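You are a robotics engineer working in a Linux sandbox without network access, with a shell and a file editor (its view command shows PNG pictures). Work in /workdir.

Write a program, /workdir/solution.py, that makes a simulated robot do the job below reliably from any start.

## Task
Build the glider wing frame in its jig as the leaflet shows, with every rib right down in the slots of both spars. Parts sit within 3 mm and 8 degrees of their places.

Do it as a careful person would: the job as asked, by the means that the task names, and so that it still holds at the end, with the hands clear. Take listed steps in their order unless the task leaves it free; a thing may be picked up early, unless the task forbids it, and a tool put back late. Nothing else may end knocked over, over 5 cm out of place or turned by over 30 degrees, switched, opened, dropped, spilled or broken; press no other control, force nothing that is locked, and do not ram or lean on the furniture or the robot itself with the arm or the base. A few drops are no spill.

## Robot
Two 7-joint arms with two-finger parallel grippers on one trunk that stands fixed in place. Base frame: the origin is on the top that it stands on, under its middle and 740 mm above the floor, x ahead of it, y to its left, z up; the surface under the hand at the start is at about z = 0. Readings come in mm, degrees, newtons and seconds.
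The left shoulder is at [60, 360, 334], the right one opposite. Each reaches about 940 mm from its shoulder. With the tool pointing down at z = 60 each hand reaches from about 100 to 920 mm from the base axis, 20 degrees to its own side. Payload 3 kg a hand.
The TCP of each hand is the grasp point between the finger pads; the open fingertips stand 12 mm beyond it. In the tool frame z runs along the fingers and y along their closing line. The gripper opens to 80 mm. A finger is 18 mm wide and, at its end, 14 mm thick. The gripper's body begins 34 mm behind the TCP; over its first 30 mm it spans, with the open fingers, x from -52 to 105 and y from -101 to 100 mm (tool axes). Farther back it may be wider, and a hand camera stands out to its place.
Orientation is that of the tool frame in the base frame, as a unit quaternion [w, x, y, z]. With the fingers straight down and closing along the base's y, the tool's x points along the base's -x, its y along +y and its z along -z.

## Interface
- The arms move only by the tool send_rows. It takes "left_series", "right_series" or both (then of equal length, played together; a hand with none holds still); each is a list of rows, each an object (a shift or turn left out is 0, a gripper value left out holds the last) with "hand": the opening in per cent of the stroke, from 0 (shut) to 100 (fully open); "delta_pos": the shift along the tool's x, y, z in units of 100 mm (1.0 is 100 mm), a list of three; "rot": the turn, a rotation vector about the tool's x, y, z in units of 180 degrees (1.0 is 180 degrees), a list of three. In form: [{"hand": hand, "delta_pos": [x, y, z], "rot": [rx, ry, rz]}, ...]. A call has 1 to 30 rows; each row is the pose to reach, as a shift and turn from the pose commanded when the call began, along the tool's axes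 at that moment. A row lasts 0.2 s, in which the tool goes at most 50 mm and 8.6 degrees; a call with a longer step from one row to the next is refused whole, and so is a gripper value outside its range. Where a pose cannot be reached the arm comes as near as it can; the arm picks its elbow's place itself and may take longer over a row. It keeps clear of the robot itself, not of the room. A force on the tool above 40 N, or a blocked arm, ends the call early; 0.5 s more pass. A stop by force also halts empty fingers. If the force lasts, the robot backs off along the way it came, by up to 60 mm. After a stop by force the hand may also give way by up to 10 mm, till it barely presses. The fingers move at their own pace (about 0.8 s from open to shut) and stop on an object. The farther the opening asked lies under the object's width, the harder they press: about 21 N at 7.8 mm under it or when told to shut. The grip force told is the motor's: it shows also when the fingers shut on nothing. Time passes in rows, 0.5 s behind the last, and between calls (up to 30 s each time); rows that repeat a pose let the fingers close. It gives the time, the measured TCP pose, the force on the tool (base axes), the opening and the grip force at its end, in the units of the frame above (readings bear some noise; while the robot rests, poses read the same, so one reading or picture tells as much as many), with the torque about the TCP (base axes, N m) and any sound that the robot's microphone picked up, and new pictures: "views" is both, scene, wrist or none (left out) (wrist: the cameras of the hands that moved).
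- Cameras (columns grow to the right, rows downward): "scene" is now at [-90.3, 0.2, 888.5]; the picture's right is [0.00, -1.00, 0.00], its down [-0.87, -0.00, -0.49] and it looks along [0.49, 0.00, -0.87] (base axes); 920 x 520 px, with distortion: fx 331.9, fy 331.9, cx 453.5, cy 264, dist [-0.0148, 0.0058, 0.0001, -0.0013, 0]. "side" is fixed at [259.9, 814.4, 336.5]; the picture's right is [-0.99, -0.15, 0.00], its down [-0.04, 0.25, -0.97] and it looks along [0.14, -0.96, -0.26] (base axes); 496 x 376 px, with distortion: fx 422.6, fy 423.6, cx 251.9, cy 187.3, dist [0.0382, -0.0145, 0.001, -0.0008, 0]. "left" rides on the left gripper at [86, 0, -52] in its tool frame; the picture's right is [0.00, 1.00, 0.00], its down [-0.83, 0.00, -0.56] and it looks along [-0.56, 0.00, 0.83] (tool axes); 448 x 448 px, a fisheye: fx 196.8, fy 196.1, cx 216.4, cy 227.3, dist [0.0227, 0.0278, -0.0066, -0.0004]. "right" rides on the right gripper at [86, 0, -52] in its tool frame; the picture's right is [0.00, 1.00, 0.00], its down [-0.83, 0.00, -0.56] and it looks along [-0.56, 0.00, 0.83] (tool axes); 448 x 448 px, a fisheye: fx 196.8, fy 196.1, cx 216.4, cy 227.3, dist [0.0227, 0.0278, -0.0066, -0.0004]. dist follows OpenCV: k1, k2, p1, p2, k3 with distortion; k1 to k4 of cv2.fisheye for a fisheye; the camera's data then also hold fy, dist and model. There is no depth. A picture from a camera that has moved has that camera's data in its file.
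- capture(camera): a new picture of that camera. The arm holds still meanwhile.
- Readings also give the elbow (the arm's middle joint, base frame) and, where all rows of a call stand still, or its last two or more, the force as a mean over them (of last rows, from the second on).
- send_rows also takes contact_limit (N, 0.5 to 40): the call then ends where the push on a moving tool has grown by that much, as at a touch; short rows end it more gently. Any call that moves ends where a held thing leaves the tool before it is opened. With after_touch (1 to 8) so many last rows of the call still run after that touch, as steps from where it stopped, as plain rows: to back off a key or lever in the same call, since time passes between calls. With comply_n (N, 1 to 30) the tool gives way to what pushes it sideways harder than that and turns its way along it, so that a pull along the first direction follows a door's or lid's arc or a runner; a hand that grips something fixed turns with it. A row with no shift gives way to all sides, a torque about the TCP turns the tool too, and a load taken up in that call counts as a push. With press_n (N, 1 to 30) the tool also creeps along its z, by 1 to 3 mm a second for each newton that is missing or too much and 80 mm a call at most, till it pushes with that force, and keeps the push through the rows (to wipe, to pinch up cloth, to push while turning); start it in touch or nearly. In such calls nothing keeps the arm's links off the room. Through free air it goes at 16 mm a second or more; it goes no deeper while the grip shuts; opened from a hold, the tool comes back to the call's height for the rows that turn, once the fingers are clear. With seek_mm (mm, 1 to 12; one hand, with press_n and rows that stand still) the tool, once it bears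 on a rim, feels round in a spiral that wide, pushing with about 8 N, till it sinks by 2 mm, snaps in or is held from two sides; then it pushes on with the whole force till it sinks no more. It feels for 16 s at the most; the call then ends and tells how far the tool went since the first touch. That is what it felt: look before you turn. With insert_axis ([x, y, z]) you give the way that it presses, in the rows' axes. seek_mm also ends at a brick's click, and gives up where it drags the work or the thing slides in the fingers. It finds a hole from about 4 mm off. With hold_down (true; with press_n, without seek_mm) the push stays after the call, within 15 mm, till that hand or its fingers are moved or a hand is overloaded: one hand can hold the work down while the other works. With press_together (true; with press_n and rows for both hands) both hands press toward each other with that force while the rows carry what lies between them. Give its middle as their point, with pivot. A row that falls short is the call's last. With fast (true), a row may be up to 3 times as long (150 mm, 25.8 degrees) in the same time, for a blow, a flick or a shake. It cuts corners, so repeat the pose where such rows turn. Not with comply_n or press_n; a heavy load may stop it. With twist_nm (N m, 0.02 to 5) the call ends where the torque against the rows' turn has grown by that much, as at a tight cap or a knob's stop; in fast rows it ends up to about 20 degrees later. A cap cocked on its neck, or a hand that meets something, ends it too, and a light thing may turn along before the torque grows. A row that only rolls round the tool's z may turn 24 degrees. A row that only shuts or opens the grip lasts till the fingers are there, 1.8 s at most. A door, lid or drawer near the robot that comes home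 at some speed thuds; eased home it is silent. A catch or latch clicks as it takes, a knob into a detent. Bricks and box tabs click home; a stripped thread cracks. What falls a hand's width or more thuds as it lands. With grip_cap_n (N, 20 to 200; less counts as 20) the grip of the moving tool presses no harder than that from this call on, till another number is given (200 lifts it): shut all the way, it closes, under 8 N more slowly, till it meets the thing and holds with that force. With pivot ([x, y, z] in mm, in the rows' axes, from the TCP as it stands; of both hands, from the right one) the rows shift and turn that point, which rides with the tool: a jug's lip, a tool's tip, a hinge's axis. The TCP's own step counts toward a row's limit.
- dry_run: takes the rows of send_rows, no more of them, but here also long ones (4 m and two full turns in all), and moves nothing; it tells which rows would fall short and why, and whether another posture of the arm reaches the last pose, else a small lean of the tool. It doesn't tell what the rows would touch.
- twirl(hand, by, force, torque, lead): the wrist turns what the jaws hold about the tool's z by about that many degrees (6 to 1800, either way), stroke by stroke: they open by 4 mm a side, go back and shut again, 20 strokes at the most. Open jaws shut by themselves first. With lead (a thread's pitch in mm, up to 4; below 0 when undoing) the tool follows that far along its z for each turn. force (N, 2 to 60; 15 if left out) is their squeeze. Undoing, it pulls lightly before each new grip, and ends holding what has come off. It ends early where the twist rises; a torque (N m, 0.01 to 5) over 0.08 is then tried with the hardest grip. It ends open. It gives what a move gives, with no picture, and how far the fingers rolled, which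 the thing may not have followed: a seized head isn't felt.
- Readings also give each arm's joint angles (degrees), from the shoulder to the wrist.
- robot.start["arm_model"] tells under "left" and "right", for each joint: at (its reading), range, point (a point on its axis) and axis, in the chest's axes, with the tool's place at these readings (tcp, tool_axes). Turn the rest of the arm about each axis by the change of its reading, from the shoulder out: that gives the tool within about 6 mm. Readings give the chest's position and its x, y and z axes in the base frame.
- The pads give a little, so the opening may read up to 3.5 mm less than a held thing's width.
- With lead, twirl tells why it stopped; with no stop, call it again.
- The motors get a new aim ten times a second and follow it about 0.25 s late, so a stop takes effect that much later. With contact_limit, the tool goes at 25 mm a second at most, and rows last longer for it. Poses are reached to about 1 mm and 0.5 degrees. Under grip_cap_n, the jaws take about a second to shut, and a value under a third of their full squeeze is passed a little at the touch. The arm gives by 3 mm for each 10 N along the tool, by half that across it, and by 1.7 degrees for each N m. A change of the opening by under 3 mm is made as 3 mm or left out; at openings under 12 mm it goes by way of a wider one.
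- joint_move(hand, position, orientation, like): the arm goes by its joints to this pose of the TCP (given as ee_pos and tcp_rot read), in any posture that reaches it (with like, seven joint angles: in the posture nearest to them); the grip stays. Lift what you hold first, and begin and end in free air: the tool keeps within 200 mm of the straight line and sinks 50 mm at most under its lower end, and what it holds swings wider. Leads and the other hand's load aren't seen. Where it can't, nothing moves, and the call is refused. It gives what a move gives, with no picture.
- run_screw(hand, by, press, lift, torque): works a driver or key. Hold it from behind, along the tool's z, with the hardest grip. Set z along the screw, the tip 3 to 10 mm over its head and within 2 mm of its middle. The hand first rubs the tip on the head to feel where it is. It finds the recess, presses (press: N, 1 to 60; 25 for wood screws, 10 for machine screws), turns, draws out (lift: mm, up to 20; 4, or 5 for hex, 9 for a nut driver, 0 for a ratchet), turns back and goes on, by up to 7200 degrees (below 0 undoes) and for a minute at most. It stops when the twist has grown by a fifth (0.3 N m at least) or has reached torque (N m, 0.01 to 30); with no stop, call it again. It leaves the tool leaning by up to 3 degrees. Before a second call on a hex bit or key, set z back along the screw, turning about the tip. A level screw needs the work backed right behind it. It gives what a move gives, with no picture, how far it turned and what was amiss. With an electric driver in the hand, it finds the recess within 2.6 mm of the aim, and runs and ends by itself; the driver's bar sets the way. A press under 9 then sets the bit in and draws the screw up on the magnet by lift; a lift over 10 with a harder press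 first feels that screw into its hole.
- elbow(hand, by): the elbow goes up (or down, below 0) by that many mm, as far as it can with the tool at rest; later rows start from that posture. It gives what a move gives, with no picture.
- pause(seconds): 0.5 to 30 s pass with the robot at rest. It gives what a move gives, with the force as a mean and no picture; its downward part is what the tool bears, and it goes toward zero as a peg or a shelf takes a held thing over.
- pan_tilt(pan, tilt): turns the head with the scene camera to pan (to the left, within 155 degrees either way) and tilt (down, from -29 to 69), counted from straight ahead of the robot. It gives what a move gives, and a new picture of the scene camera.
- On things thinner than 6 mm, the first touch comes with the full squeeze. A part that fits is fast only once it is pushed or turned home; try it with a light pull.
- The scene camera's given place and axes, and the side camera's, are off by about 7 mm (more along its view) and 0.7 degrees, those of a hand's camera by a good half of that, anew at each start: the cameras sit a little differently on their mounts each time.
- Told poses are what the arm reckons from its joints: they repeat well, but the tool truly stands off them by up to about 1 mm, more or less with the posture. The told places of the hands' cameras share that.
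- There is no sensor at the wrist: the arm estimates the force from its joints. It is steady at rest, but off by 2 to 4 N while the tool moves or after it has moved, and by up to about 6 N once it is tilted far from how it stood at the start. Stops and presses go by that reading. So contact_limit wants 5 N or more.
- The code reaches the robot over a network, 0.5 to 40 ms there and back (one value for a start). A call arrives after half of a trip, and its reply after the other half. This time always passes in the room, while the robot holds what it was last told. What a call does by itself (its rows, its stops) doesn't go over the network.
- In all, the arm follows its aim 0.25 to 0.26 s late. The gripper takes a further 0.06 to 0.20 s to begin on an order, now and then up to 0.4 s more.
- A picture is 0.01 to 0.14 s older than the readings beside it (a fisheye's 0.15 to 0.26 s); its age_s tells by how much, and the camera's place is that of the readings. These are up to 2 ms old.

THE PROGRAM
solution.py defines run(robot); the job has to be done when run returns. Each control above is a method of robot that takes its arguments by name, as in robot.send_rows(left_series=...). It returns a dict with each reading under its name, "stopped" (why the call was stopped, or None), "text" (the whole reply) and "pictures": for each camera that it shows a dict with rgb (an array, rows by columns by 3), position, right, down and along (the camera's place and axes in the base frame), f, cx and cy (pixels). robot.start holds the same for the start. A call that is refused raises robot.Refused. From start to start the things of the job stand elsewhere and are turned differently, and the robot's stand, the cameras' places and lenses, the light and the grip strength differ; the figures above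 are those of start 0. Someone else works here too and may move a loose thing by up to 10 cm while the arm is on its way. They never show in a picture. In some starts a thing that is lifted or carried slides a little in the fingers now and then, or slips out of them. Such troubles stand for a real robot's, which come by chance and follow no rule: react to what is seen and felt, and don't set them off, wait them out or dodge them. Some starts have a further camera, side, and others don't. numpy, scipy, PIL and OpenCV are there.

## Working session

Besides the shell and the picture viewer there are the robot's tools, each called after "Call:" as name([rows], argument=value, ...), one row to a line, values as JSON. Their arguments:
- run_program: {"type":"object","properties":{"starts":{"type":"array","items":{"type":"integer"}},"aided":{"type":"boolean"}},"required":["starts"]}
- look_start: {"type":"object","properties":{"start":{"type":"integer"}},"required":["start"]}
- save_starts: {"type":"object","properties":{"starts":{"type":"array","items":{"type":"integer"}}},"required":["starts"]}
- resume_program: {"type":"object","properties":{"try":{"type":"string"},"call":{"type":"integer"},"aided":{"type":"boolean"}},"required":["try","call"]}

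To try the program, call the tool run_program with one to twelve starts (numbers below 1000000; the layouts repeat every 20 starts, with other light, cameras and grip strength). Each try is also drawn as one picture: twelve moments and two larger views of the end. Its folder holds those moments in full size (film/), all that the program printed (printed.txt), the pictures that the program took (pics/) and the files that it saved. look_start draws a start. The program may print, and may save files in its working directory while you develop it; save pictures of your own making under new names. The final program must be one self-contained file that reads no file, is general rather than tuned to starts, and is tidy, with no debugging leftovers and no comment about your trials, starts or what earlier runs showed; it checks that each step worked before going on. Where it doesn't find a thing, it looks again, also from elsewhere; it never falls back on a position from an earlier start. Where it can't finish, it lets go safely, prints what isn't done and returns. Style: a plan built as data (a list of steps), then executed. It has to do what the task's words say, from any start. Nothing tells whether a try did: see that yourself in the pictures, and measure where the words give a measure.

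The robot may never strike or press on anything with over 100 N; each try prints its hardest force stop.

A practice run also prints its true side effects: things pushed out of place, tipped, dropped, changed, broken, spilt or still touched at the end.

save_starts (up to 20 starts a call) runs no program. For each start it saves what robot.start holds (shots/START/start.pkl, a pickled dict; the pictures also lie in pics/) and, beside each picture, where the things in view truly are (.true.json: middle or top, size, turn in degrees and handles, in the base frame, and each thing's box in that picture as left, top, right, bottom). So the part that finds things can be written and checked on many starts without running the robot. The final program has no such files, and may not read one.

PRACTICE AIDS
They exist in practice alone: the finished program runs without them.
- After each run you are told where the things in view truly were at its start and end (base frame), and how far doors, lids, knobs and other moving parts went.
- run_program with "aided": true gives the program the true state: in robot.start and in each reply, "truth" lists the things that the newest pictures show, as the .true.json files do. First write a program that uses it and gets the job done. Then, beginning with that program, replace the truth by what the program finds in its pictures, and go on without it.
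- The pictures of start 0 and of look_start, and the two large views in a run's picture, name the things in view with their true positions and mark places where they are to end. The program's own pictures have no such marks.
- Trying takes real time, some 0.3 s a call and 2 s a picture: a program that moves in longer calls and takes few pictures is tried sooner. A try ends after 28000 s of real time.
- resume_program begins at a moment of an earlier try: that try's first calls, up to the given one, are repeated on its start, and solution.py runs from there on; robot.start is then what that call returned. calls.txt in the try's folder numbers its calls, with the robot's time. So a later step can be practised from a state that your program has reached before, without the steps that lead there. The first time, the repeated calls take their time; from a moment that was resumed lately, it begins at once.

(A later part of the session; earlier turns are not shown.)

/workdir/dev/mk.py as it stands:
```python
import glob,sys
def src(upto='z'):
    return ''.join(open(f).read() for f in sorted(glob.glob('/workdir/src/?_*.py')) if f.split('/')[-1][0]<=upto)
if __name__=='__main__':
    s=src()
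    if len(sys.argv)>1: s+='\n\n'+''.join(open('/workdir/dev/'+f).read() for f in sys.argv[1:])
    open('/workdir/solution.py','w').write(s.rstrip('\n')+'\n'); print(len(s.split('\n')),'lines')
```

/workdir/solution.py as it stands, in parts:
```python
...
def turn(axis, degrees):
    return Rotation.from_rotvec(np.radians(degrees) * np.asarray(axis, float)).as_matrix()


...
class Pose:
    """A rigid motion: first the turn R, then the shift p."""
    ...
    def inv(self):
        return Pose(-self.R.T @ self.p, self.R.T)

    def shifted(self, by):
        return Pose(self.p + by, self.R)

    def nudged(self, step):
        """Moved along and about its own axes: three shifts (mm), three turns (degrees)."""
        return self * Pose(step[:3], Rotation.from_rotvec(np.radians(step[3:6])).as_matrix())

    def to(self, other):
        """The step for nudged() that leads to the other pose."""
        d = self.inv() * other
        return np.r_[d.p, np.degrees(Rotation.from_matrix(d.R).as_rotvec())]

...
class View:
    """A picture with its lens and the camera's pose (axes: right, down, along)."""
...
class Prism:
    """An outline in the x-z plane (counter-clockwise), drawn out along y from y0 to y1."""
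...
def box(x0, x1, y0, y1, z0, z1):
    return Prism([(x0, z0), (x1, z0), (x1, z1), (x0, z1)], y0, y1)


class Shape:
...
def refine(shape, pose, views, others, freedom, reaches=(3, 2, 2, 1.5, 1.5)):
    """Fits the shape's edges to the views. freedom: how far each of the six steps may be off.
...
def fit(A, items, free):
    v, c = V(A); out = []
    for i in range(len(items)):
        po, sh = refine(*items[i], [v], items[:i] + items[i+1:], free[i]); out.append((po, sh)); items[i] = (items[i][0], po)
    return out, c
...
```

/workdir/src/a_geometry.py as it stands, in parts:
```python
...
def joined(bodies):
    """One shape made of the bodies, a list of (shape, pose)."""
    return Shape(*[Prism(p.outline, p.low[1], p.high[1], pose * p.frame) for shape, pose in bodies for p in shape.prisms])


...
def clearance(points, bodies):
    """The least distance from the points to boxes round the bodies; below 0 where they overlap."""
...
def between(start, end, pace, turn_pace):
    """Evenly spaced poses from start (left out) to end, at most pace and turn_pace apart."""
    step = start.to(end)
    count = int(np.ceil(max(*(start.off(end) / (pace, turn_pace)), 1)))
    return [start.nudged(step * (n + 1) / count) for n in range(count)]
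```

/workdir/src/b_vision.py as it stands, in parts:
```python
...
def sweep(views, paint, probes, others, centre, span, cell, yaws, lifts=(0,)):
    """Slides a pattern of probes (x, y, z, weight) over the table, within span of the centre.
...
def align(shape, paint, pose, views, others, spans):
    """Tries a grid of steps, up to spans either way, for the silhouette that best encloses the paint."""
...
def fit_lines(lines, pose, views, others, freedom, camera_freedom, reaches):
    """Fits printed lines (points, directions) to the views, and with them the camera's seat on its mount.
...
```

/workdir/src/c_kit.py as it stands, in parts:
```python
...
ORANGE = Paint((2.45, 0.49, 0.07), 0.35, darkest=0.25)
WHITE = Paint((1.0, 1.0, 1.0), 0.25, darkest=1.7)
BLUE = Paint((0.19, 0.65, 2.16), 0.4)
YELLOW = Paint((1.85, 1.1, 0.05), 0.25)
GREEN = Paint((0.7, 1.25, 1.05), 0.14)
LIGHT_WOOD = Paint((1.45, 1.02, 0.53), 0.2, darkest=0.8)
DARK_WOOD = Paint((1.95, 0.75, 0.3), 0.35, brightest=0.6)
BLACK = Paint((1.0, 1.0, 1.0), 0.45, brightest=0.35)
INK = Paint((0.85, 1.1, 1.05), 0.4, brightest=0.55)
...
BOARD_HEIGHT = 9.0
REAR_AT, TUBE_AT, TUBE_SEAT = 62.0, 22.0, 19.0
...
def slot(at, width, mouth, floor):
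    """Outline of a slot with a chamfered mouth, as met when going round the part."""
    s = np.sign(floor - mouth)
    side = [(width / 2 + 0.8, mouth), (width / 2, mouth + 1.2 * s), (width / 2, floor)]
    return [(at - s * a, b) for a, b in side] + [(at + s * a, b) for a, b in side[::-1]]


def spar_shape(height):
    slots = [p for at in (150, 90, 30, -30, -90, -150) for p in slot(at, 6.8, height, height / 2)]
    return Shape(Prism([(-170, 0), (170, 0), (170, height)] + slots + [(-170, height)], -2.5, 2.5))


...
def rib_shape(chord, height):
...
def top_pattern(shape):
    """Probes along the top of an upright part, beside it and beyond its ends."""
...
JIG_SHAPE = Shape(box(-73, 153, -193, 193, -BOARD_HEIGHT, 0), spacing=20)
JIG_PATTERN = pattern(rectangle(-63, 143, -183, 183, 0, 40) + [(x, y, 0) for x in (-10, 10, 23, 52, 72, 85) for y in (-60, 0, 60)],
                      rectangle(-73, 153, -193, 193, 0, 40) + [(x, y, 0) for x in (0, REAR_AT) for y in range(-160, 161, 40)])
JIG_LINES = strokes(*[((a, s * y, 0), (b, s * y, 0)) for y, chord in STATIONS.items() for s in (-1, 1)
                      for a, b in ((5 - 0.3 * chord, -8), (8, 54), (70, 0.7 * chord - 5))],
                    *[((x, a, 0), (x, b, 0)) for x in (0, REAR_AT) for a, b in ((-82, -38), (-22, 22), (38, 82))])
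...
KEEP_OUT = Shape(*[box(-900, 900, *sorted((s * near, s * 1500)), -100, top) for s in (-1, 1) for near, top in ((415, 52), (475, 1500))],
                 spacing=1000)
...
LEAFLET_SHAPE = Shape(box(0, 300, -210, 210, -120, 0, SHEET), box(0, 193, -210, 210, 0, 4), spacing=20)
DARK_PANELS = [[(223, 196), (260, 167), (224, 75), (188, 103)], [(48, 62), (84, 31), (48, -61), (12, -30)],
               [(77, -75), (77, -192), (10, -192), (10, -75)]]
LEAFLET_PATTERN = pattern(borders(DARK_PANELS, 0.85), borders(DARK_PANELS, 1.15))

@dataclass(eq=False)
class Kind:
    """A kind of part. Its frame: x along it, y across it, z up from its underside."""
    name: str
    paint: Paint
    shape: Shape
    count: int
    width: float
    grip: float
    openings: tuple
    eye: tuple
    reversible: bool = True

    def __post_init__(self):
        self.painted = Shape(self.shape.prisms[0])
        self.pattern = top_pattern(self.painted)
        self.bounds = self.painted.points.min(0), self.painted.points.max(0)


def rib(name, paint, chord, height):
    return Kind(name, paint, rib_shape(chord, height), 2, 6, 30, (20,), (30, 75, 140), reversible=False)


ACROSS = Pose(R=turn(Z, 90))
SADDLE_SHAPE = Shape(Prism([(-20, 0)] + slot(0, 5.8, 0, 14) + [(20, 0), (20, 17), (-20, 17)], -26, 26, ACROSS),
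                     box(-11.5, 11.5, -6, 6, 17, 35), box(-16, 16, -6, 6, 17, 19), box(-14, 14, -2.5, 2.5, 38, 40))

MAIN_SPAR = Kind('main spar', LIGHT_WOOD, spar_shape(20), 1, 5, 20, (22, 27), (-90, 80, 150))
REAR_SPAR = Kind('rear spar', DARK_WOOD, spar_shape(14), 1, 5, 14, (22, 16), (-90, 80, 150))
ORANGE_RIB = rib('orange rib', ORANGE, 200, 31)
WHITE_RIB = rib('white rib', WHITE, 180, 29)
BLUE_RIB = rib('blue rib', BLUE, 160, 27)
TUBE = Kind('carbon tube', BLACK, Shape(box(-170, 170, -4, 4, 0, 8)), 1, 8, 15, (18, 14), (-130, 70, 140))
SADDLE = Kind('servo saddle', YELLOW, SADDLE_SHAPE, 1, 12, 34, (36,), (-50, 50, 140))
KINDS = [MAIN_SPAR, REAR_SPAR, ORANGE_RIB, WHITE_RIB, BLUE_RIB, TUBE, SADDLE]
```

```bash
cd /workdir; python - <<'E'
p='src/c_kit.py'; s=open(p).read()
s=s.replace('''[[(223, 196), (260, 167), (224, 75), (188, 103)], [(48, 62), (84, 31), (48, -61), (12, -30)],
               [(77, -75), (77, -192), (10, -192), (10, -75)]]''','''[[(225, 196), (262, 167), (226, 75), (190, 103)], [(50, 62), (86, 31), (50, -61), (14, -30)],
               [(79, -75), (79, -192), (12, -192), (12, -75)]]''')
i=s.index('@dataclass(eq=False)\nclass Kind')
s=s[:i]+'''@dataclass(eq=False)
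class Kind:
    """A kind of part. Its frame: x along it, y across it, z up from its underside."""
    name: str
    paint: Paint
    shape: Shape    # the first prism bears the paint
    count: int
    width: float    # between the fingers
    grip: float     # height of the TCP on it
    openings: tuple
    leans: tuple    # (pitch, roll) that the hand may have on it, the best first
    eye: tuple      # where a camera sees it well
    reversible: bool = True

    def __post_init__(self):
        self.painted = Shape(self.shape.prisms[0])
        self.pattern = top_pattern(self.painted)
        low, high = self.painted.points.min(0), self.painted.points.max(0)
        self.middle, self.length = (low + high) / 2, high[0] - low[0]

    def turned(self, pose, yaw):
        """The pose turned about the part's middle."""
        return pose * Pose(self.middle - turn(Z, yaw) @ self.middle, turn(Z, yaw))

    def twins(self, pose):
        """The poses in which the part looks the same as in this one."""
        return [pose, self.turned(pose, 180)] if self.reversible else [pose]


def rib_kind(name, paint, chord, height):
    return Kind(name, paint, rib_shape(chord, height), 2, 6, 30, (20,), ((14, 0), (19, 0), (7, 0)), (30, 75, 140), reversible=False)


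ACROSS = Pose(R=turn(Z, 90))
ROLLS = tuple((0, side * roll) for roll in (0, 8, 14, 19, 23, 27) for side in (1, -1))
SADDLE_SHAPE = Shape(Prism([(-20, 0)] + slot(0, 5.8, 0, 14) + [(20, 0), (20, 17), (-20, 17)], -26, 26, ACROSS),
                     box(-11.5, 11.5, -6, 6, 17, 35), box(-16, 16, -6, 6, 17, 19), box(-14, 14, -2.5, 2.5, 38, 40))

MAIN_SPAR = Kind('main spar', LIGHT_WOOD, spar_shape(20), 1, 5, 20, (22, 27), ROLLS, (-90, 80, 150))
REAR_SPAR = Kind('rear spar', DARK_WOOD, spar_shape(14), 1, 5, 14, (22, 16), ROLLS, (-90, 80, 150))
ORANGE_RIB = rib_kind('orange rib', ORANGE, 200, 31)
WHITE_RIB = rib_kind('white rib', WHITE, 180, 29)
BLUE_RIB = rib_kind('blue rib', BLUE, 160, 27)
TUBE = Kind('carbon tube', BLACK, Shape(box(-170, 170, -4, 4, 0, 8)), 1, 8, 15, (18, 14), ROLLS, (-130, 70, 140))
SADDLE = Kind('servo saddle', YELLOW, SADDLE_SHAPE, 1, 12, 34, (34,), ((0, 0), (10, 0), (-10, 0), (-20, 0)), (-50, 50, 140))
KINDS = [MAIN_SPAR, REAR_SPAR, ORANGE_RIB, WHITE_RIB, BLUE_RIB, TUBE, SADDLE]


'''
open(p,'w').write(s)
E
cat > src/d_arm.py <<'E'
# ---------------------------------------------------------------- the arms

HAND_POINTS = Shape(
    Prism([(-102, -100), (102, -100), (102, -48), (98, -39), (88, -33.5), (-88, -33.5), (-98, -39), (-102, -48)], -26, 26, ACROSS),
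    Prism([(26, -100), (108, -85), (108, -45), (72, -45)], -15, 15),
    box(-54, -26, -16, 16, -84, -42),
    Prism([(50 * np.cos(a), 50 * np.sin(a)) for a in np.radians(range(0, 360, 45))], -260, -100, Pose(R=turn(X, 90))),
    spacing=12).points
FINGER_POINTS = Shape(Prism([(0, 12), (0, -34), (26, -34), (26, -28), (14, -5), (14, 12)], -9, 9, ACROSS), spacing=3).points


def finger_points(opening):
    one = FINGER_POINTS + Y * opening / 2
    return np.r_[one, one * (1, -1, 1)]


def hand_covers(gap):
    """Palm and fingers as they hide things from the hand's camera, a little generous."""
    sections = [(11, gap / 2 - 0.3, gap / 2 + 17, -10, 13.5), (12, gap / 2 + 1, gap / 2 + 28, -36, -9)]
    fingers = [box(-half, half, *sorted((s * inner, s * outer)), z0, z1) for half, inner, outer, z0, z1 in sections for s in (-1, 1)]
    palm = [box(-30, 26, y, y + 26, -110, -31) for y in range(-104, 104, 26)]
    return [Shape(prism, spacing=100) for prism in fingers + palm]


def attitude(yaw=0, pitch=0, roll=0):
    """The tool pointing down, then turned and leant. Unturned, it has its camera on the robot's side."""
    return turn(Z, yaw) @ turn(Y, pitch) @ turn(X, roll) @ turn(Y, 180)


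def heading(tool):
    return float(np.degrees(np.arctan2(-tool.R[0, 1], tool.R[1, 1])))


class Trouble(Exception):
    """Something did not go as planned."""


class Arm:
    """One arm: its readings, the pose it was last sent to, its camera and what it holds."""

    def __init__(self, robot, side):
        self.robot, self.side = robot, side
        self.sign = 1 if side == 'left' else -1
        self.bias = np.zeros(3)
        self.read(robot.start)
        self.aim = self.pose
        self.mount = self.pose.inv() * View(robot.start['pictures'][side]).pose
        self.kind = self.held = None

    def read(self, reply):
        w, *xyz = reply[f'{self.side}_tcp_rot']
        self.pose = Pose(reply[f'{self.side}_ee_pos'] + self.bias, Rotation.from_quat([*xyz, w]).as_matrix())
        self.push = reply[f'{self.side}_force'][2]
        self.gap = reply[f'{self.side}_finger_gap']

    def correct(self, shift):
        """Shifts all readings, so that both arms agree on where things are."""
        self.bias, self.pose, self.aim = self.bias + shift, self.pose.shifted(shift), self.aim.shifted(shift)

    def twist(self, tool):
        """About how far the last joint is from its middle in this pose."""
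        return abs(np.degrees(np.arctan2(tool.p[1] - 360 * self.sign, tool.p[0] - 60)) - heading(tool))

    def strain(self, tool):
        """By how many mm or degrees the pose lies outside the arm's easy reach."""
        wrist = tool((0, 0, -210)) - (60, 360 * self.sign, 334)
        span = np.hypot(np.hypot(*wrist[:2]) - 88, wrist[2])
        return max(0, 235 - span, span - 690, self.twist(tool) - 150)

    def send(self, poses, opening=None, **options):
        """Sends the tool through the poses, one to a row, and returns the last reply."""
        hand = {} if opening is None else {'hand': opening / 0.8}
        for first in range(0, len(poses), 30):
            some = poses[first:first + 30]
            rows = [{'delta_pos': (step[:3] / 100).tolist(), 'rot': (step[3:] / 180).tolist(), **hand} for step in map(self.aim.to, some)]
            reply = self.robot.send_rows(**{f'{self.side}_series': rows}, **options)
            self.read(reply)
            self.aim = self.pose if reply['stopped'] else some[-1]
            if reply['stopped']:
                break
        if self.kind and self.gap < self.kind.width - 3:
            name, self.kind = self.kind.name, None
            raise Trouble(f'the {name} has slipped out of the fingers')
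        return reply

    def move(self, *goals, pace=45, opening=None, **options):
        """Moves through free air by way of the goals, and checks that the hand has arrived."""
        poses = [pose for start, end in zip((self.aim, *goals), goals) for pose in between(start, end, pace, 8)]
        stopped = self.send(poses, opening, **options)['stopped']
        if stopped or (self.aim.off(self.pose) > (4, 3)).any():
            self.aim = self.pose
            raise Trouble(f'the {self.side} hand did not arrive ({stopped or "out of reach"})')
        self.aim = self.aim.nudged(0.4 * self.aim.to(self.pose))

    def grip(self, opening):
        self.send([self.aim] * 4, opening)

    def look(self):
        view = View(self.send([self.aim] * 2, views='wrist')['pictures'][self.side])
        view.pose, view.covers = self.pose * self.mount, [(shape, self.pose) for shape in hand_covers(self.gap)]
        return view

    def press(self, home, goal, force, rows=2):
        """Sinks straight toward home, till goal mm above it or till it pushes with the force.

        Takes the push off again and returns the height reached.
        """
        free, drift = self.push, np.zeros(3)
        asked = height = self.pose.p[2] - home.p[2]
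        while height > goal + 0.7 and asked > goal - 12 and self.push - free < force:
            asked -= np.clip(min(height - goal, 0.3 * (force + 2 - self.push + free)), 1.2, 3)
            drift = (drift - 0.5 * (self.pose.p - home.p) * (1, 1, 0)).clip(-1, 1)
            step = self.aim.to(home.shifted(drift + asked * Z))
            stopped = self.send([self.aim.nudged(step * (n + 1) / rows) for n in range(rows)])['stopped']
            height = min(height, self.pose.p[2] - home.p[2])
            if stopped:
                break
        self.send([Pose(self.pose.p + 0.5 * Z, self.aim.R)])
        return height


E
cat > src/e_bench.py <<'E'
# ---------------------------------------------------------------- finding, taking and fitting parts

HEAD_TURNS = [(0, 0), (18, -4), (-18, -4), (0, -12)]
SEARCH = [(0, 0), (1.2, 0), (-1.2, 0), (0, 1.5), (0, -1.5), (2.5, 0), (-2.5, 0)]


@dataclass
class Grasp:
    """How to take a part: the tool's pose, the way up from there, and the part's pose in the tool."""
    tool: Pose
    up: np.ndarray
    held: Pose
    opening: float

    @property
    def ready(self):
        return self.tool.shifted(45 * self.up)


class Bench:
    """What is known of the bench, and the skills for working at it."""

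    def __init__(self, robot):
        self.robot = robot
        self.left, self.right = Arm(robot, 'left'), Arm(robot, 'right')
        self.head_error = Pose()
        self.jig = self.leaflet = None
        self.loose = {kind: [] for kind in KINDS}
        self.seated = []

    # -- what stands where

    def frame(self):
        """The parts already fitted, as bodies in the jig's frame."""
        return [(kind.shape, seat) for kind, seat in self.seated]

    def missing(self, kind):
        return kind.count - sum(other is kind for other, _ in self.seated)

    def bodies(self, without=None):
        """All that can hide a part or be knocked, but for the loose part with the pose without."""
        loose = [(kind.shape, pose) for kind, poses in self.loose.items() for pose in poses[:self.missing(kind)] if pose is not without]
        return [(JIG_SHAPE, self.jig), (LEAFLET_SHAPE, self.leaflet)] + [(shape, self.jig * seat) for shape, seat in self.frame()] + loose

    def room(self, arm, tool, points, bodies):
        """How far these points of the tool stay from everything, less what the pose overstrains the arm."""
        return min(clearance(tool(points), bodies + [(KEEP_OUT, self.jig)]), 20) - arm.strain(tool)

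    # -- moving about

    def travel(self, arm, goal, opening=None):
        """Takes the hand to the goal by the first of several ways that keeps clear, else by the clearest."""
        def raised(pose):
            return pose.shifted(max(0, 120 - pose.p[2]) * Z)

        def in_aisle(pose):
            return raised(pose).shifted((175 - self.jig.inv()(pose.p)[0]) * self.jig.R @ X)

        start, bodies = arm.aim, self.bodies()
        points = np.r_[HAND_POINTS, finger_points(max(arm.gap, opening or 0))[::5]]
        if arm.kind:
            points = np.r_[points, arm.held(arm.kind.shape.points[::3])]
        halfway = Pose((in_aisle(start).p + in_aisle(goal).p) / 2, attitude((heading(start) + heading(goal)) / 2))
        enough = min(self.room(arm, pose, points, bodies) for pose in (start, goal)) - 1
        best = (-np.inf, None)
        for way in ([goal], [raised(start), raised(goal), goal], [raised(start), in_aisle(start), halfway, in_aisle(goal), raised(goal), goal]):
            room = min(self.room(arm, pose, points, bodies) for a, b in zip([start] + way, way) for pose in between(a, b, 25, 15))
            best = max(best, (room, way), key=lambda option: option[0])
            if room >= enough:
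                break
        arm.move(*best[1], pace=30 if arm.kind else 45, opening=opening)

    def parking(self, arm):
        return self.jig * Pose((265, 340 * arm.sign, 250), attitude())

    def park(self, *arms):
        for arm in arms:
            if arm.aim.off(self.parking(arm))[0] > 10:
                self.travel(arm, self.parking(arm))

    def draw_back(self):
        """Takes both hands from where they began, first toward the robot and then to the sides."""
        for arm in (self.left, self.right):
            arm.move(arm.aim.shifted((min(0, 500 - arm.aim.p[0]), 0, 20)), self.parking(arm), opening=22)

    # -- the head's camera

    def head_views(self, first=0):
        """Pictures from the head, each time turned another way."""
        middle = self.jig((150, 0, 0)) if self.jig else 400 * X
        for pan, tilt in HEAD_TURNS[first:] + HEAD_TURNS[:first]:
            reply = self.robot.pan_tilt(pan=float(np.degrees(np.arctan2(middle[1], middle[0] + 90)) + pan), tilt=62 + tilt)
            view = View(reply['pictures']['scene'])
            view.pose = view.pose * self.head_error
            yield view

    def spot_jig(self):
        """A view from the head that shows the jig, and the jig's pose in it."""
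        for view in self.head_views():
            for _, rough in sweep([view], GREEN, JIG_PATTERN, [], (450, 0), 400, 3, np.arange(-90, 90, 1.5), (BOARD_HEIGHT,))[:2]:
                pose, share = fit_lines(JIG_LINES, rough, [view], [], (5, 5, 0, 0, 0, 2), np.zeros(6), (3, 2))
                if share > 0.45:
                    return view, pose
        raise Trouble('the jig is not to be seen')

    def find_jig(self):
        self.jig = self.spot_jig()[1]

    def find_leaflet(self):
        for view in self.head_views():
            for score, pose in sweep([view], INK, LEAFLET_PATTERN, [(JIG_SHAPE, self.jig)], (550, 0), 300, 2, range(-45, 46))[:1]:
                if score > 0.45:
                    self.leaflet = pose
                    return
        raise Trouble('the leaflet is not to be seen')

    def calibrate_head(self):
        """Corrects the head's camera till it sees the jig where the hands' cameras do."""
        view, seen = self.spot_jig()
        told, view.pose = view.pose, self.jig * seen.inv() * view.pose
        fit_lines(JIG_LINES, self.jig, [view], [], np.zeros(6), (7, 7, 10, 0.5, 0.5, 0.5), (2, 2))
        self.head_error = self.head_error * told.inv() * view.pose

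    def take_stock(self, turn_number=0):
        """Lists for each kind the places where the head's camera sees such a part, the likeliest first."""
        view = next(self.head_views(turn_number % len(HEAD_TURNS)))
        masks = self.bodies()[:2 + len(self.seated)]
        for kind in filter(self.missing, KINDS):
            yaws = np.arange(-90, 90 if kind.reversible else 270, 1.5)
            self.loose[kind] = []
            for score, pose in sweep([view], kind.paint, kind.pattern, masks, self.jig((170, 0, 0)), 430, 3, yaws, (0 if kind is SADDLE else 8,)):
                taken = [(kind.shape, other) for other in self.loose[kind]] + [(KEEP_OUT, self.jig)]
                if score > 0.3 and clearance(pose([kind.middle]), taken) > 10:
                    self.loose[kind].append(pose if abs(pose.yaw) <= 90 else kind.turned(pose, 180))

    # -- the hands' cameras

    def calibrate(self, side):
        """Shows the jig's lines to a hand's camera from several sides: this fixes both the camera and the jig."""
        arm = getattr(self, side)
        for height in (90, 125):
            views = []
            for yaw, pitch in ((-55, 25), (0, 14), (90, 28), (90, -15)):
                R = attitude(-arm.sign * yaw, pitch)
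                self.travel(arm, self.jig * Pose((45, 0, height) + turn(Z, -arm.sign * yaw) @ (pitch + 20, 0, 0), R))
                views.append(arm.look())
            yaws = self.jig.yaw + np.arange(-4, 4.1, 0.5)
            for _, rough in sweep(views, GREEN, JIG_PATTERN, [], self.jig.p, 50, 1.5, yaws, (BOARD_HEIGHT,))[:1]:
                pose, share = fit_lines(JIG_LINES, rough, views, [], (10, 10, 2, 0, 0, 2), (4, 4, 4, 0.5, 0.5, 0.5), (12, 6, 3, 2))
                if share > 0.6:
                    arm.mount = arm.pose.inv() * views[-1].pose
                    if arm is self.left:
                        self.jig = Pose((*pose.p[:2], BOARD_HEIGHT), pose.R)
                    arm.correct(self.jig.p - pose.p)
                    self.park(arm)
                    return
        raise Trouble(f"the {side} hand's camera does not make out the jig's lines")

    def viewpoint(self, arm, kind, pose):
        """A pose of the tool from which its camera sees the part from above and from one side."""
        points, bodies, options = np.r_[HAND_POINTS, finger_points(arm.gap)[::5]], self.bodies(), []
        for yaw, side, rise in itertools.product(range(0, 360, 45), (1, -1), (0, 35)):
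            way = kind.turned(pose, yaw)
            R = attitude(way.yaw, 14)
            tool = Pose(way(np.multiply(kind.eye, (1, side, 1))) + rise * Z - R @ arm.mount.p, R)
            cost = 3 * (yaw % 180 > 0) + 0.05 * rise + 0.02 * arm.twist(tool) + 0.005 * np.linalg.norm(tool.p - self.jig((100, 0, 0)))
            options.append((self.room(arm, tool, points, bodies) - cost, tool))
        merit, tool = max(options, key=lambda option: option[0])
        if merit < 0:
            raise Trouble(f'there is no room to look at the {kind.name}')
        return tool

    def match(self, kind, pose, views, others):
        """Fits an upright part that stands within a few mm of the pose. Returns its pose and how well it fits."""
        for span in (7, 2.5):
            pose = align(kind.painted, kind.paint, pose, views, others + [(kind.shape, pose)], (span, span * 0.7, span, 0, 0, span * 90 / kind.length))
        return refine(kind.shape, pose, views, others, (2, 2, 2, 0.5, 0.2, 2))

    def recognise(self, kind, view, near, others):
        """The pose of the part that the view shows within a hand's width or so of the place near."""
        yaws = np.arange(0, 180 if kind.reversible else 360, 1.0)
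        peaks = sweep([view], kind.paint, kind.pattern, self.bodies()[1:2 + len(self.seated)], near(kind.middle), 170, 2, yaws, (0, 8))[:2]
        turns = (0, 90) if kind is SADDLE else (0,) if kind.reversible else (0, 180)
        fits = [self.match(kind, kind.turned(peak, yaw), [view], others) for _, peak in peaks for yaw in turns]
        pose, share = max(fits, key=lambda fit: fit[1], default=(None, 0))
        if share < 0.45:
            raise Trouble(f'the {kind.name} is not where it seemed to be')
        return pose

    # -- taking a part

    def plan_grasp(self, arm, kind, pose, seat, others):
        """The grasp with enough room, both here and at the seat, that leans least; None if there is none."""
        options = []
        frame = self.bodies()[:2 + len(self.seated)]
        for way, (rank, (pitch, roll)), opening in itertools.product(kind.twins(pose), enumerate(kind.leans), kind.openings):
            held = Pose(kind.grip * Z, attitude(0, pitch)).inv()
            tipped = Pose(way.p + kind.width / 2 * abs(np.sin(np.radians(roll))) * Z, turn(Z, way.yaw) @ turn(X, roll))
            grasp = Grasp(tipped * held.inv(), tipped.R @ Z, held, opening)
            hand = min(self.room(arm, tool, HAND_POINTS, others) for tool in (grasp.tool, grasp.ready))
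            hand = min(hand, self.room(arm, self.seat_for(arm, kind, seat, held) * held.inv(), HAND_POINTS, frame))
            fingers = clearance(grasp.tool(finger_points(opening)), others + [(kind.shape, pose)])
            room = min(hand / 10, fingers / 2.5, 1)
            options.append((room - 0.005 * rank - 1e-4 * arm.twist(grasp.tool), grasp))
        merit, grasp = max(options, key=lambda option: option[0])
        return grasp if merit > 0.25 else None

    def seat_for(self, arm, kind, seat, held):
        """The part's pose in its seat, the way round that suits the arm."""
        return min(kind.twins(self.jig * seat), key=lambda pose: arm.twist(pose * held.inv()))

    def pick(self, kind, seat):
        """Takes a loose part of the kind, if there are two the one that lies across the jig from the seat."""
        places = self.loose[kind]
        if not places:
            raise Trouble(f'no {kind.name} is to be seen')
        index = min(range(len(places[:self.missing(kind)])), key=lambda n: self.jig.inv()(places[n].p)[1] * seat.p[1])
        arm = self.right if self.jig.inv()(places[index](kind.middle))[1] < -150 else self.left
        self.park(self.left if arm is self.right else self.right)
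        others = self.bodies(without=places[index])
        for _ in range(4):
            rough = places[index]
            self.travel(arm, self.viewpoint(arm, kind, rough), kind.openings[0])
            aside = arm.look()
            places[index] = pose = self.recognise(kind, aside, rough, others)
            if np.linalg.norm(pose(kind.middle) - rough(kind.middle)) > 40:
                continue
            grasp = self.plan_grasp(arm, kind, pose, seat, others)
            if not grasp:
                raise Trouble(f'there is no room to take the {kind.name}')
            self.travel(arm, grasp.ready, grasp.opening)
            pose, share = self.match(kind, pose, [aside, arm.look()], others)
            grasp = self.plan_grasp(arm, kind, pose, seat, others)
            if share > 0.45 and grasp:
                places[index] = pose
                self.take(arm, kind, grasp)
                del places[index]
                return arm
        raise Trouble(f'the {kind.name} does not stay where it was seen')

    def take(self, arm, kind, grasp):
        self.travel(arm, grasp.ready, grasp.opening)
        try:
            arm.move(grasp.tool, pace=10, contact_limit=12)
            arm.grip(0)
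            if not -3 < arm.gap - kind.width < 1.5:
                arm.grip(grasp.opening)
                raise Trouble(f'the fingers have missed the {kind.name}')
        except Trouble:
            arm.move(grasp.ready, pace=15)
            raise
        slip = grasp.held.to(arm.pose.inv() * grasp.tool * grasp.held)
        arm.kind, arm.held = kind, grasp.held.nudged(slip * (1, 0, 1, 0, 1, 0))
        arm.move(arm.aim.shifted(15 * grasp.up), pace=5)
        arm.move(grasp.ready, pace=15)

    # -- fitting a part

    def line_up(self, arm, seat, height):
        """Holds the part this high over its seat and measures both in one picture.

        Returns the pose in which the tool has the part in its seat.
        """
        kind, frame = arm.kind, [(shape, self.jig * at) for shape, at in self.frame()]
        seat = self.jig.inv() * self.seat_for(arm, kind, seat, arm.held)
        over = (self.jig * seat * arm.held.inv()).shifted(height * Z)
        self.travel(arm, over.shifted(25 * Z))
        arm.move(over, pace=10, contact_limit=12)
        view = arm.look()
        expected, freedom = arm.pose * arm.held, (1, 0.4, 0.7, 0.5, 1, 0.3)
        slid = align(kind.painted, kind.paint, expected, [view], [(kind.shape, expected)], (6, 0, 6, 0, 7, 0))
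        (pose, share), (other, other_share) = (refine(kind.shape, start, [view], frame, freedom) for start in (expected, slid))
        pose = other if other_share > share + 0.06 else pose
        arm.held = arm.pose.inv() * pose
        jig = self.jig
        if len(frame) >= 2:
            jig, _ = refine(joined(self.frame()), jig, [view], [(kind.shape, pose)], (1, 1, 0.3, 0, 0, 0.2))
        return jig * seat * arm.held.inv()

    def insert(self, arm, seat, clear, depth, good, force):
        """Lowers the held part from the height clear toward depth, feeling about where it sticks above good."""
        for _ in range(3):
            home = self.line_up(arm, seat, clear + 8)
            height = clear
            for offset in SEARCH:
                over = home.shifted(self.jig.R @ (*offset, 0))
                arm.move(over.shifted((height + 2) * Z), pace=3) if offset == (0, 0) else arm.send([over.shifted((height + 2) * Z)] * 2)
                height = arm.press(over, depth, force)
                if height < good:
                    return
            arm.send(between(arm.aim, home.shifted((clear + 30) * Z), 5, 8))
        raise Trouble(f'the {arm.kind.name} does not go into its seat')

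    def let_go(self, arm, rise):
        opening, arm.kind = max(13, arm.kind.width + 5), None
        arm.grip(opening)
        arm.move(arm.aim.shifted(rise * Z), pace=15)

    def lay(self, kind, seat, clear, force):
        """Fits a spar, the tube or the saddle, which goes home while it is held."""
        arm = self.pick(kind, seat)
        self.insert(arm, seat, clear, -3, 1.5, force)
        self.let_go(arm, 50)
        self.seated.append((kind, seat))
        self.check(arm, kind, seat)

    def slot_in(self, kind, seat):
        """Fits a rib: held nose down, it is started in the main spar's slot, and then pressed home."""
        arm = self.pick(kind, seat)
        self.insert(arm, seat * Pose(R=turn(Y, -3.5)), 20, 5.5, 6.8, 18)
        self.let_go(arm, 20)
        self.seated.append((kind, seat))
        self.press_home(arm, kind, seat, 10)

    def press_home(self, arm, kind, seat, proud):
        """Presses a rib, which stands up to proud mm high, into both spars in turn with the shut fingertips."""
        outline = kind.shape.points[:, ::2]

        def press(x, above, goal, force):
            under = outline[np.abs(outline[:, 0] - x) < 9]
            tips = self.jig * seat * Pose((x, 0, (under[:, 1] + np.tan(np.radians(10)) * (under[:, 0] - x)).max()), attitude(0, 10))
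            home = tips.nudged((0, 0, -12, 0, 0, 0))
            over = Pose((*home.p[:2], BOARD_HEIGHT + outline[:, 1].max() + 12 + proud + 8), home.R)
            if arm.aim.off(over)[0] > 100:
                self.travel(arm, over.shifted(20 * Z), 0)
            arm.move(over, pace=25, opening=0)
            arm.move(home.shifted((above + 2) * Z), pace=4)
            height = arm.press(home, goal, force, rows=4)
            arm.move(over, pace=10)
            return height

        rear = press(REAR_AT, proud, 2.5, 20) if proud > 5 else proud
        main = min(proud, 6)
        for force in (20, 28, 32):
            main = press(-5, main + 1, -3, force)
            rear = press(REAR_AT, rear + 1, -3, force)
            if max(main, rear) < 1.4:
                break
        arm.move(arm.aim.shifted(30 * Z))
        if not all(-2 < height < 2.2 for height in (main, rear)):
            raise Trouble(f'the {kind.name} stands {main:.1f} mm high at the main spar and {rear:.1f} mm at the rear one')

    def press_ribs(self):
        """Feels that each rib is still right down, and presses it again."""
        self.park(self.right)
        for kind, seat in sorted((part for part in self.seated if not part[0].reversible), key=lambda part: part[1].p[1]):
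            self.press_home(self.left, kind, seat, 4)

    def check(self, arm, kind, seat):
        """Looks whether a fitted part is in its seat."""
        pose = self.jig * seat
        self.travel(arm, self.viewpoint(arm, kind, pose))
        view, others = arm.look(), [(shape, self.jig * at) for shape, at in self.frame() if at is not seat]
        start = align(kind.painted, kind.paint, pose, [view], others + [(kind.shape, pose)], (6, 0, 0, 0, 0, 0))
        seen, share = refine(kind.shape, start, [view], others, (2, 0.7, 0.5, 1, 0.3, 0.3))
        if share < 0.2 or (pose.off(seen) > (4, 4)).any():
            raise Trouble(f'the {kind.name} is not in its seat')

    def hands_clear(self):
        self.park(self.left, self.right)


E
cat > src/f_plan.py <<'E'
# ---------------------------------------------------------------- the job


def along_span(x, z):
    return Pose((x, 0, z), turn(Z, 90))


PLAN = [
    ('find the jig', Bench.find_jig, {}),
    ('draw the hands back', Bench.draw_back, {}),
    ('find the leaflet', Bench.find_leaflet, {}),
    ("calibrate the left hand's camera", Bench.calibrate, {'side': 'left'}),
    ("calibrate the right hand's camera", Bench.calibrate, {'side': 'right'}),
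    ("calibrate the head's camera", Bench.calibrate_head, {}),
    ('measure where the leaflet stands', Bench.find_leaflet, {}),
    ('find the parts', Bench.take_stock, {}),
    ('rear spar into the jig', Bench.lay, {'kind': REAR_SPAR, 'seat': along_span(REAR_AT, 0), 'clear': 12, 'force': 12}),
    ('main spar into the jig', Bench.lay, {'kind': MAIN_SPAR, 'seat': along_span(0, 0), 'clear': 12, 'force': 12}),
    *[(f'{side} {kind.name} into both spars', Bench.slot_in, {'kind': kind, 'seat': Pose(sign * station * Y)})
      for kind, station in zip((ORANGE_RIB, WHITE_RIB, BLUE_RIB), STATIONS) for side, sign in (('right', -1), ('left', 1))],
    ('every rib right down', Bench.press_ribs, {}),
    ('carbon tube into the notches', Bench.lay, {'kind': TUBE, 'seat': along_span(TUBE_AT, TUBE_SEAT), 'clear': 14, 'force': 12}),
    ('servo saddle astride the rear spar', Bench.lay, {'kind': SADDLE, 'seat': along_span(REAR_AT, 0), 'clear': 25, 'force': 20}),
    ('hands clear', Bench.hands_clear, {}),
]


def run(robot):
    bench = Bench(robot)
    for number, (name, skill, arguments) in enumerate(PLAN):
        try:
            skill(bench, **arguments)
        except (Trouble, robot.Refused) as trouble:
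            print(f'{name}: {trouble}')
            print('Not done:', '; '.join(step[0] for step in PLAN[number:]))
            return
    print('The wing frame is built.')
E
cat > dev/log.py <<'E'
# ---- dev logging (not part of the final program)
import pickle, time, traceback
np.set_printoptions(suppress=True, precision=2, linewidth=220)
_F = None; _ev = []; _T = [0.0]
def LOG(*a):
    print('%6.1f' % _T[0], *a, file=_F, flush=True)
def _p(pose): return '%s%s' % (pose.p.round(1), np.degrees(Rotation.from_matrix(pose.R).as_euler('xyz')).round(1))
class Spy:
    def __init__(s, robot):
        s.r, s.start, s.Refused, s.known, s.n = robot, robot.start, robot.Refused, [], 0; s.see(robot.start)
    def see(s, r):
        from scipy.optimize import linear_sum_assignment as lsa
        T = [t for t in (r.get('truth') or []) if any(w in t['name'] for w in ('spar', 'rib', 'tube', 'saddle', 'leaflet', 'carton'))]
        pairs = {}
        if T and s.known:
            C = np.array([[np.linalg.norm(np.array(t['centre']) - k['centre']) + (1e5 if k['name'] != t['name'] else 0) + 20 * abs(max(k['size']) - max(t['size'])) for k in s.known] for t in T])
            pairs = {i: j for i, j in zip(*lsa(C)) if C[i, j] < 1e4}
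        for i, t in enumerate(T):
            if i not in pairs: s.known.append(dict(t)); continue
            k = s.known[pairs[i]]; c = np.array(t['centre'])
            if np.linalg.norm(c - k['centre']) > 2.5 or abs(t['tilt'] - k['tilt']) > 5:
                near = min(np.linalg.norm(c - r[h + '_ee_pos']) for h in ('left', 'right')) if 'left_ee_pos' in r else 0
                if near > 60 or t['tilt'] > 30: LOG('   !! moved', t['name'], k['centre'], k['yaw'], '->', t['centre'], t['yaw'], t['tilt'])
                k.update(t)
    def __getattr__(s, name):
        def f(**kw):
            r = getattr(s.r, name)(**kw); s.n += 1; _T[0] = r.get('t', _T[0]); s.see(r)
            extra = [l for l in r['text'].split('\n') if any(w in l for w in ('leant', 'short', 'sound', 'thud', 'heard', 'left the', 'slid', 'slip', 'click')) and 'truth' not in l]
            if extra or r['stopped']: LOG('   ## call', s.n, r['stopped'], extra)
            if getattr(s, 'trace', None) is not None: s.trace.append(r)
            return r
        return f
def _wrap(owner, name, after):
    old = owner[name] if isinstance(owner, dict) else getattr(owner, name)
    def new(*a, **k):
        out = old(*a, **k); after(out, *a, **k); return out
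    owner.__setitem__(name, new) if isinstance(owner, dict) else setattr(owner, name, new)
_views = []
def _keep(v):
    if not any(v is w for w in _views): _views.append(v)
    return [i for i, w in enumerate(_views) if w is v][0]
def _kname(shape): return next((k.name for k in KINDS if shape is k.shape), 'frame')
def _refined(out, shape, pose, views, others, freedom, *a):
    LOG('    refine', _kname(shape), 'v', [_keep(v) for v in views], _p(out[0]), 'step', pose.to(out[0]), 'share %.2f' % out[1])
    _ev.append((_kname(shape), [_keep(v) for v in views], (pose.p, pose.R), (out[0].p, out[0].R), [(_kname(s), p.p, p.R) for s, p in others if _kname(s) != 'frame']))
_wrap(globals(), 'refine', _refined)
_wrap(globals(), 'fit_lines', lambda out, lines, pose, views, *a: LOG('    lines v', [_keep(v) for v in views], _p(out[0]), 'step', pose.to(out[0]), 'share %.2f' % out[1]))
_wrap(Bench, 'plan_grasp', lambda g, *a: LOG('    grasp', g and (_p(g.tool * Pose(R=turn(Y, 180))), g.opening)))
_wrap(Bench, 'take', lambda o, b, arm, kind, g: LOG('  took', kind.name, 'gap', arm.gap, 'slip', g.held.to(arm.held), 'call', b.robot.n))
_wrap(Bench, 'line_up', lambda home, b, arm, *a: LOG('  home', _p(home * Pose(R=turn(Y, 180))), 'gap', arm.gap, 'call', b.robot.n))
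_wrap(Bench, 'take_stock', lambda o, b, *a: [LOG('  stock', k.name, [(*p.p[:2].round().tolist(), round(p.yaw)) for p in b.loose[k][:4]]) for k in KINDS])
_wrap(Bench, 'find_leaflet', lambda o, b: LOG('  leaflet', _p(b.leaflet)))
_wrap(Arm, 'correct', lambda o, arm, sh: LOG('  bias', arm.bias, 'mount', _p(arm.mount)))
_press = Arm.press
def _press2(arm, home, goal, force, rows=2):
    arm.robot.trace = tr = []; f0 = arm.push
    try: h = _press(arm, home, goal, force, rows)
    finally: arm.robot.trace = None
    P = [np.array(r[arm.side + '_ee_pos']) + arm.bias - home.p for r in tr]
    LOG('    press %.0f,%.0f -> %.1f |' % (home.p[0], home.p[1], h), ' '.join('%.1f/%.0f' % (p[2], r[arm.side + '_force'][2] - f0) for p, r in zip(P, tr)), '| xy', P[-2][:2] if len(P) > 1 else '')
    return h
Arm.press = _press2
_init = Trouble.__init__
def _tr(self, text): LOG('TROUBLE', text); _init(self, text)
Trouble.__init__ = _tr
def _named(name, skill):
    def f(b, **k): LOG('STEP', name, 'call', b.robot.n, 'cpu %.0f' % time.process_time()); return getattr(b, skill.__name__)(**k)
    return f
_NAMES = {n: getattr(Bench, n) for n in dir(Bench) if callable(getattr(Bench, n))}
def _skill(s):
    return s
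PLAN = [(n, _named(n, s), a) for n, s, a in PLAN]
_run = run
def run(robot):
    global _F
    _F = open('log.txt', 'w')
    try: _run(Spy(robot))
    except Exception: LOG(traceback.format_exc()); raise
    finally:
        LOG('END cpu %.0f' % time.process_time())
        pickle.dump(dict(ev=_ev, views=[dict(rgb=v.rgb, p=v.pose.p, R=v.pose.R, focal=v.focal, centre=v.centre, dist=v.dist, fisheye=v.fisheye,
            tool=(v.covers[0][1].p, v.covers[0][1].R, 2 * (-v.covers[0][0].prisms[0].high[1] + 0.3)) if v.covers else None) for v in _views]), open('dev.pkl', 'wb'))
E
python dev/mk.py log.py; python -c "
import time;t=time.time()
exec(open('solution.py').read());print(time.time()-t,len(HAND_POINTS),len(FINGER_POINTS),HAND_POINTS.min(0),HAND_POINTS.max(0),FINGER_POINTS.min(0),FINGER_POINTS.max(0))"
```

```text
1149 lines
0.6202616691589355 358 128 [ -54. -102. -260.] [108.  102.  -33.5] [ -9.  -0. -34.] [ 9. 26. 12.]
```

Call:
run_program(starts=[0], aided=true)

```text
start 0: the program crashed; ended at 1 s after 1 calls; force stops 0; side effects: none; picture: runs/029_start0/film.png
truly, at the start (base frame, mm): main spar middle [521.0, -55.0, 20.0], turned -90.0 degrees; rear spar middle [485.0, -55.0, 17.0], turned -90.0 degrees; wing rib middle [367.0, 290.0, 22.0], turned -90.0 degrees; wing rib middle [375.0, 245.0, 24.0], turned -90.0 degrees; wing rib middle [371.0, 200.0, 23.0], turned -90.0 degrees; wing rib middle [371.0, -310.0, 23.0], turned -90.0 degrees; wing rib middle [367.0, -355.0, 22.0], turned -90.0 degrees; wing rib middle [375.0, -400.0, 24.0], turned -90.0 degrees; carbon tube middle [449.0, -55.0, 14.0], turned -90.0 degrees; servo saddle middle [614.0, -390.0, 20.0], turned -166.0 degrees; leaflet middle [649.0, -71.0, 133.0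], turned -90.0 degrees; balsa carton middle [500.0, 420.0, 30.0], turned 0.0 degrees; film carton middle [500.0, -530.0, 30.0], turned 180.0 degrees
truly, at the end (base frame, mm): main spar middle [521.0, -55.0, 20.0], turned -90.0 degrees; rear spar middle [485.0, -55.0, 17.0], turned -90.0 degrees; wing rib middle [367.0, 290.0, 22.0], turned -90.0 degrees; wing rib middle [375.0, 245.0, 24.0], turned -90.0 degrees; wing rib middle [371.0, 200.0, 23.0], turned -90.0 degrees; wing rib middle [371.0, -310.0, 23.0], turned -90.0 degrees; wing rib middle [367.0, -355.0, 22.0], turned -90.0 degrees; wing rib middle [375.0, -400.0, 24.0], turned -90.0 degrees; carbon tube middle [449.0, -55.0, 14.0], turned -90.0 degrees; servo saddle middle [614.0, -390.0, 20.0], turned -166.0 degrees; leaflet middle [649.0, -71.0, 133.0], turned -90.0 degrees; balsa carton middle [500.0, 420.0, 30.0], turned 0.0 degrees; film carton middle [500.0, -530.0, 30.0], turned 180.0 degrees
Traceback (most recent call last):
  File "solution.py", line 1143, in run
    try: _run(Spy(robot))
         ~~~~^^^^^^^^^^^^
  File "solution.py", line 1059, in run
    skill(bench, **arguments)
    ~~~~~^^^^^^^^^^^^^^^^^^^^
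  File "solution.py", line 1133, in f
    def f(b, **k): LOG('STEP', name, 'call', b.robot.n, 'cpu %.0f' % time.process_time()); return getattr(b, skill.__name__)(**k)
                                                                                                  ~~~~~~~~~~~~~~~~~~~~~~~~~~^^^^^
  File "solution.py", line 772, in find_jig
    self.jig = self.spot_jig()[1]
               ~~~~~~~~~~~~~^^
  File "solution.py", line 764, in spot_jig
    for view in self.head_views():
                ~~~~~~~~~~~~~~~^^
  File "solution.py", line 757, in head_views
    reply = self.robot.pan_tilt(pan=float(np.degrees(np.arctan2(middle[1], middle[0] + 90)) + pan), tilt=62 + tilt)
  File "solution.py", line 1096, in f
    if getattr(s, 'trace', None) is not None: s.trace.append(r)
                                              ^^^^^^^^^^^^^^
AttributeError: 'function' object has no attribute 'append'
```

```bash
cd /workdir; sed -i 's/s.r, s.start, s.Refused, s.known, s.n = robot, robot.start, robot.Refused, \[\], 0;/s.r, s.start, s.Refused, s.known, s.n, s.trace = robot, robot.start, robot.Refused, [], 0, None;/' dev/log.py; wc -l src/*; python dev/mk.py log.py
```

```text
  150 src/a_geometry.py
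  243 src/b_vision.py
  151 src/c_kit.py
  121 src/d_arm.py
  362 src/e_bench.py
   37 src/f_plan.py
 1064 total
1149 lines
```

Call:
run_program(starts=[0], aided=true)

```text
start 0: the program ran to its end; ended at 82 s after 52 calls; force stops 0; side effects: none; picture: runs/030_start0/film.png
truly, at the start (base frame, mm): main spar middle [521.0, -55.0, 20.0], turned -90.0 degrees; rear spar middle [485.0, -55.0, 17.0], turned -90.0 degrees; wing rib middle [367.0, 290.0, 22.0], turned -90.0 degrees; wing rib middle [375.0, 245.0, 24.0], turned -90.0 degrees; wing rib middle [371.0, 200.0, 23.0], turned -90.0 degrees; wing rib middle [371.0, -310.0, 23.0], turned -90.0 degrees; wing rib middle [367.0, -355.0, 22.0], turned -90.0 degrees; wing rib middle [375.0, -400.0, 24.0], turned -90.0 degrees; carbon tube middle [449.0, -55.0, 14.0], turned -90.0 degrees; servo saddle middle [614.0, -390.0, 20.0], turned -166.0 degrees; leaflet middle [649.0, -71.0, 133.0], turned -90.0 degrees; balsa carton middle [500.0, 420.0, 30.0], turned 0.0 degrees; film carton middle [500.0, -530.0, 30.0], turned 180.0 degrees
truly, at the end (base frame, mm): main spar middle [521.0, -55.0, 20.0], turned -90.0 degrees; rear spar middle [317.0, -55.0, 16.0], turned -90.0 degrees; wing rib middle [367.0, 290.0, 22.0], turned -90.0 degrees; wing rib middle [375.0, 245.0, 24.0], turned -90.0 degrees; wing rib middle [371.0, 200.0, 23.0], turned -90.0 degrees; wing rib middle [371.0, -310.0, 23.0], turned -90.0 degrees; wing rib middle [367.0, -355.0, 22.0], turned -90.0 degrees; wing rib middle [375.0, -400.0, 24.0], turned -90.0 degrees; carbon tube middle [449.0, -55.0, 14.0], turned -90.0 degrees; servo saddle middle [614.0, -390.0, 20.0], turned -166.0 degrees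; leaflet middle [649.0, -71.0, 133.0], turned -90.0 degrees; film carton middle [500.0, -530.0, 30.0], turned 180.0 degrees
main spar into the jig: the main spar is not where it seemed to be
Not done: main spar into the jig; right orange rib into both spars; left orange rib into both spars; right white rib into both spars; left white rib into both spars; right blue rib into both spars; left blue rib into both spars; every rib right down; carbon tube into the notches; servo saddle astride the rear spar; hands clear
```

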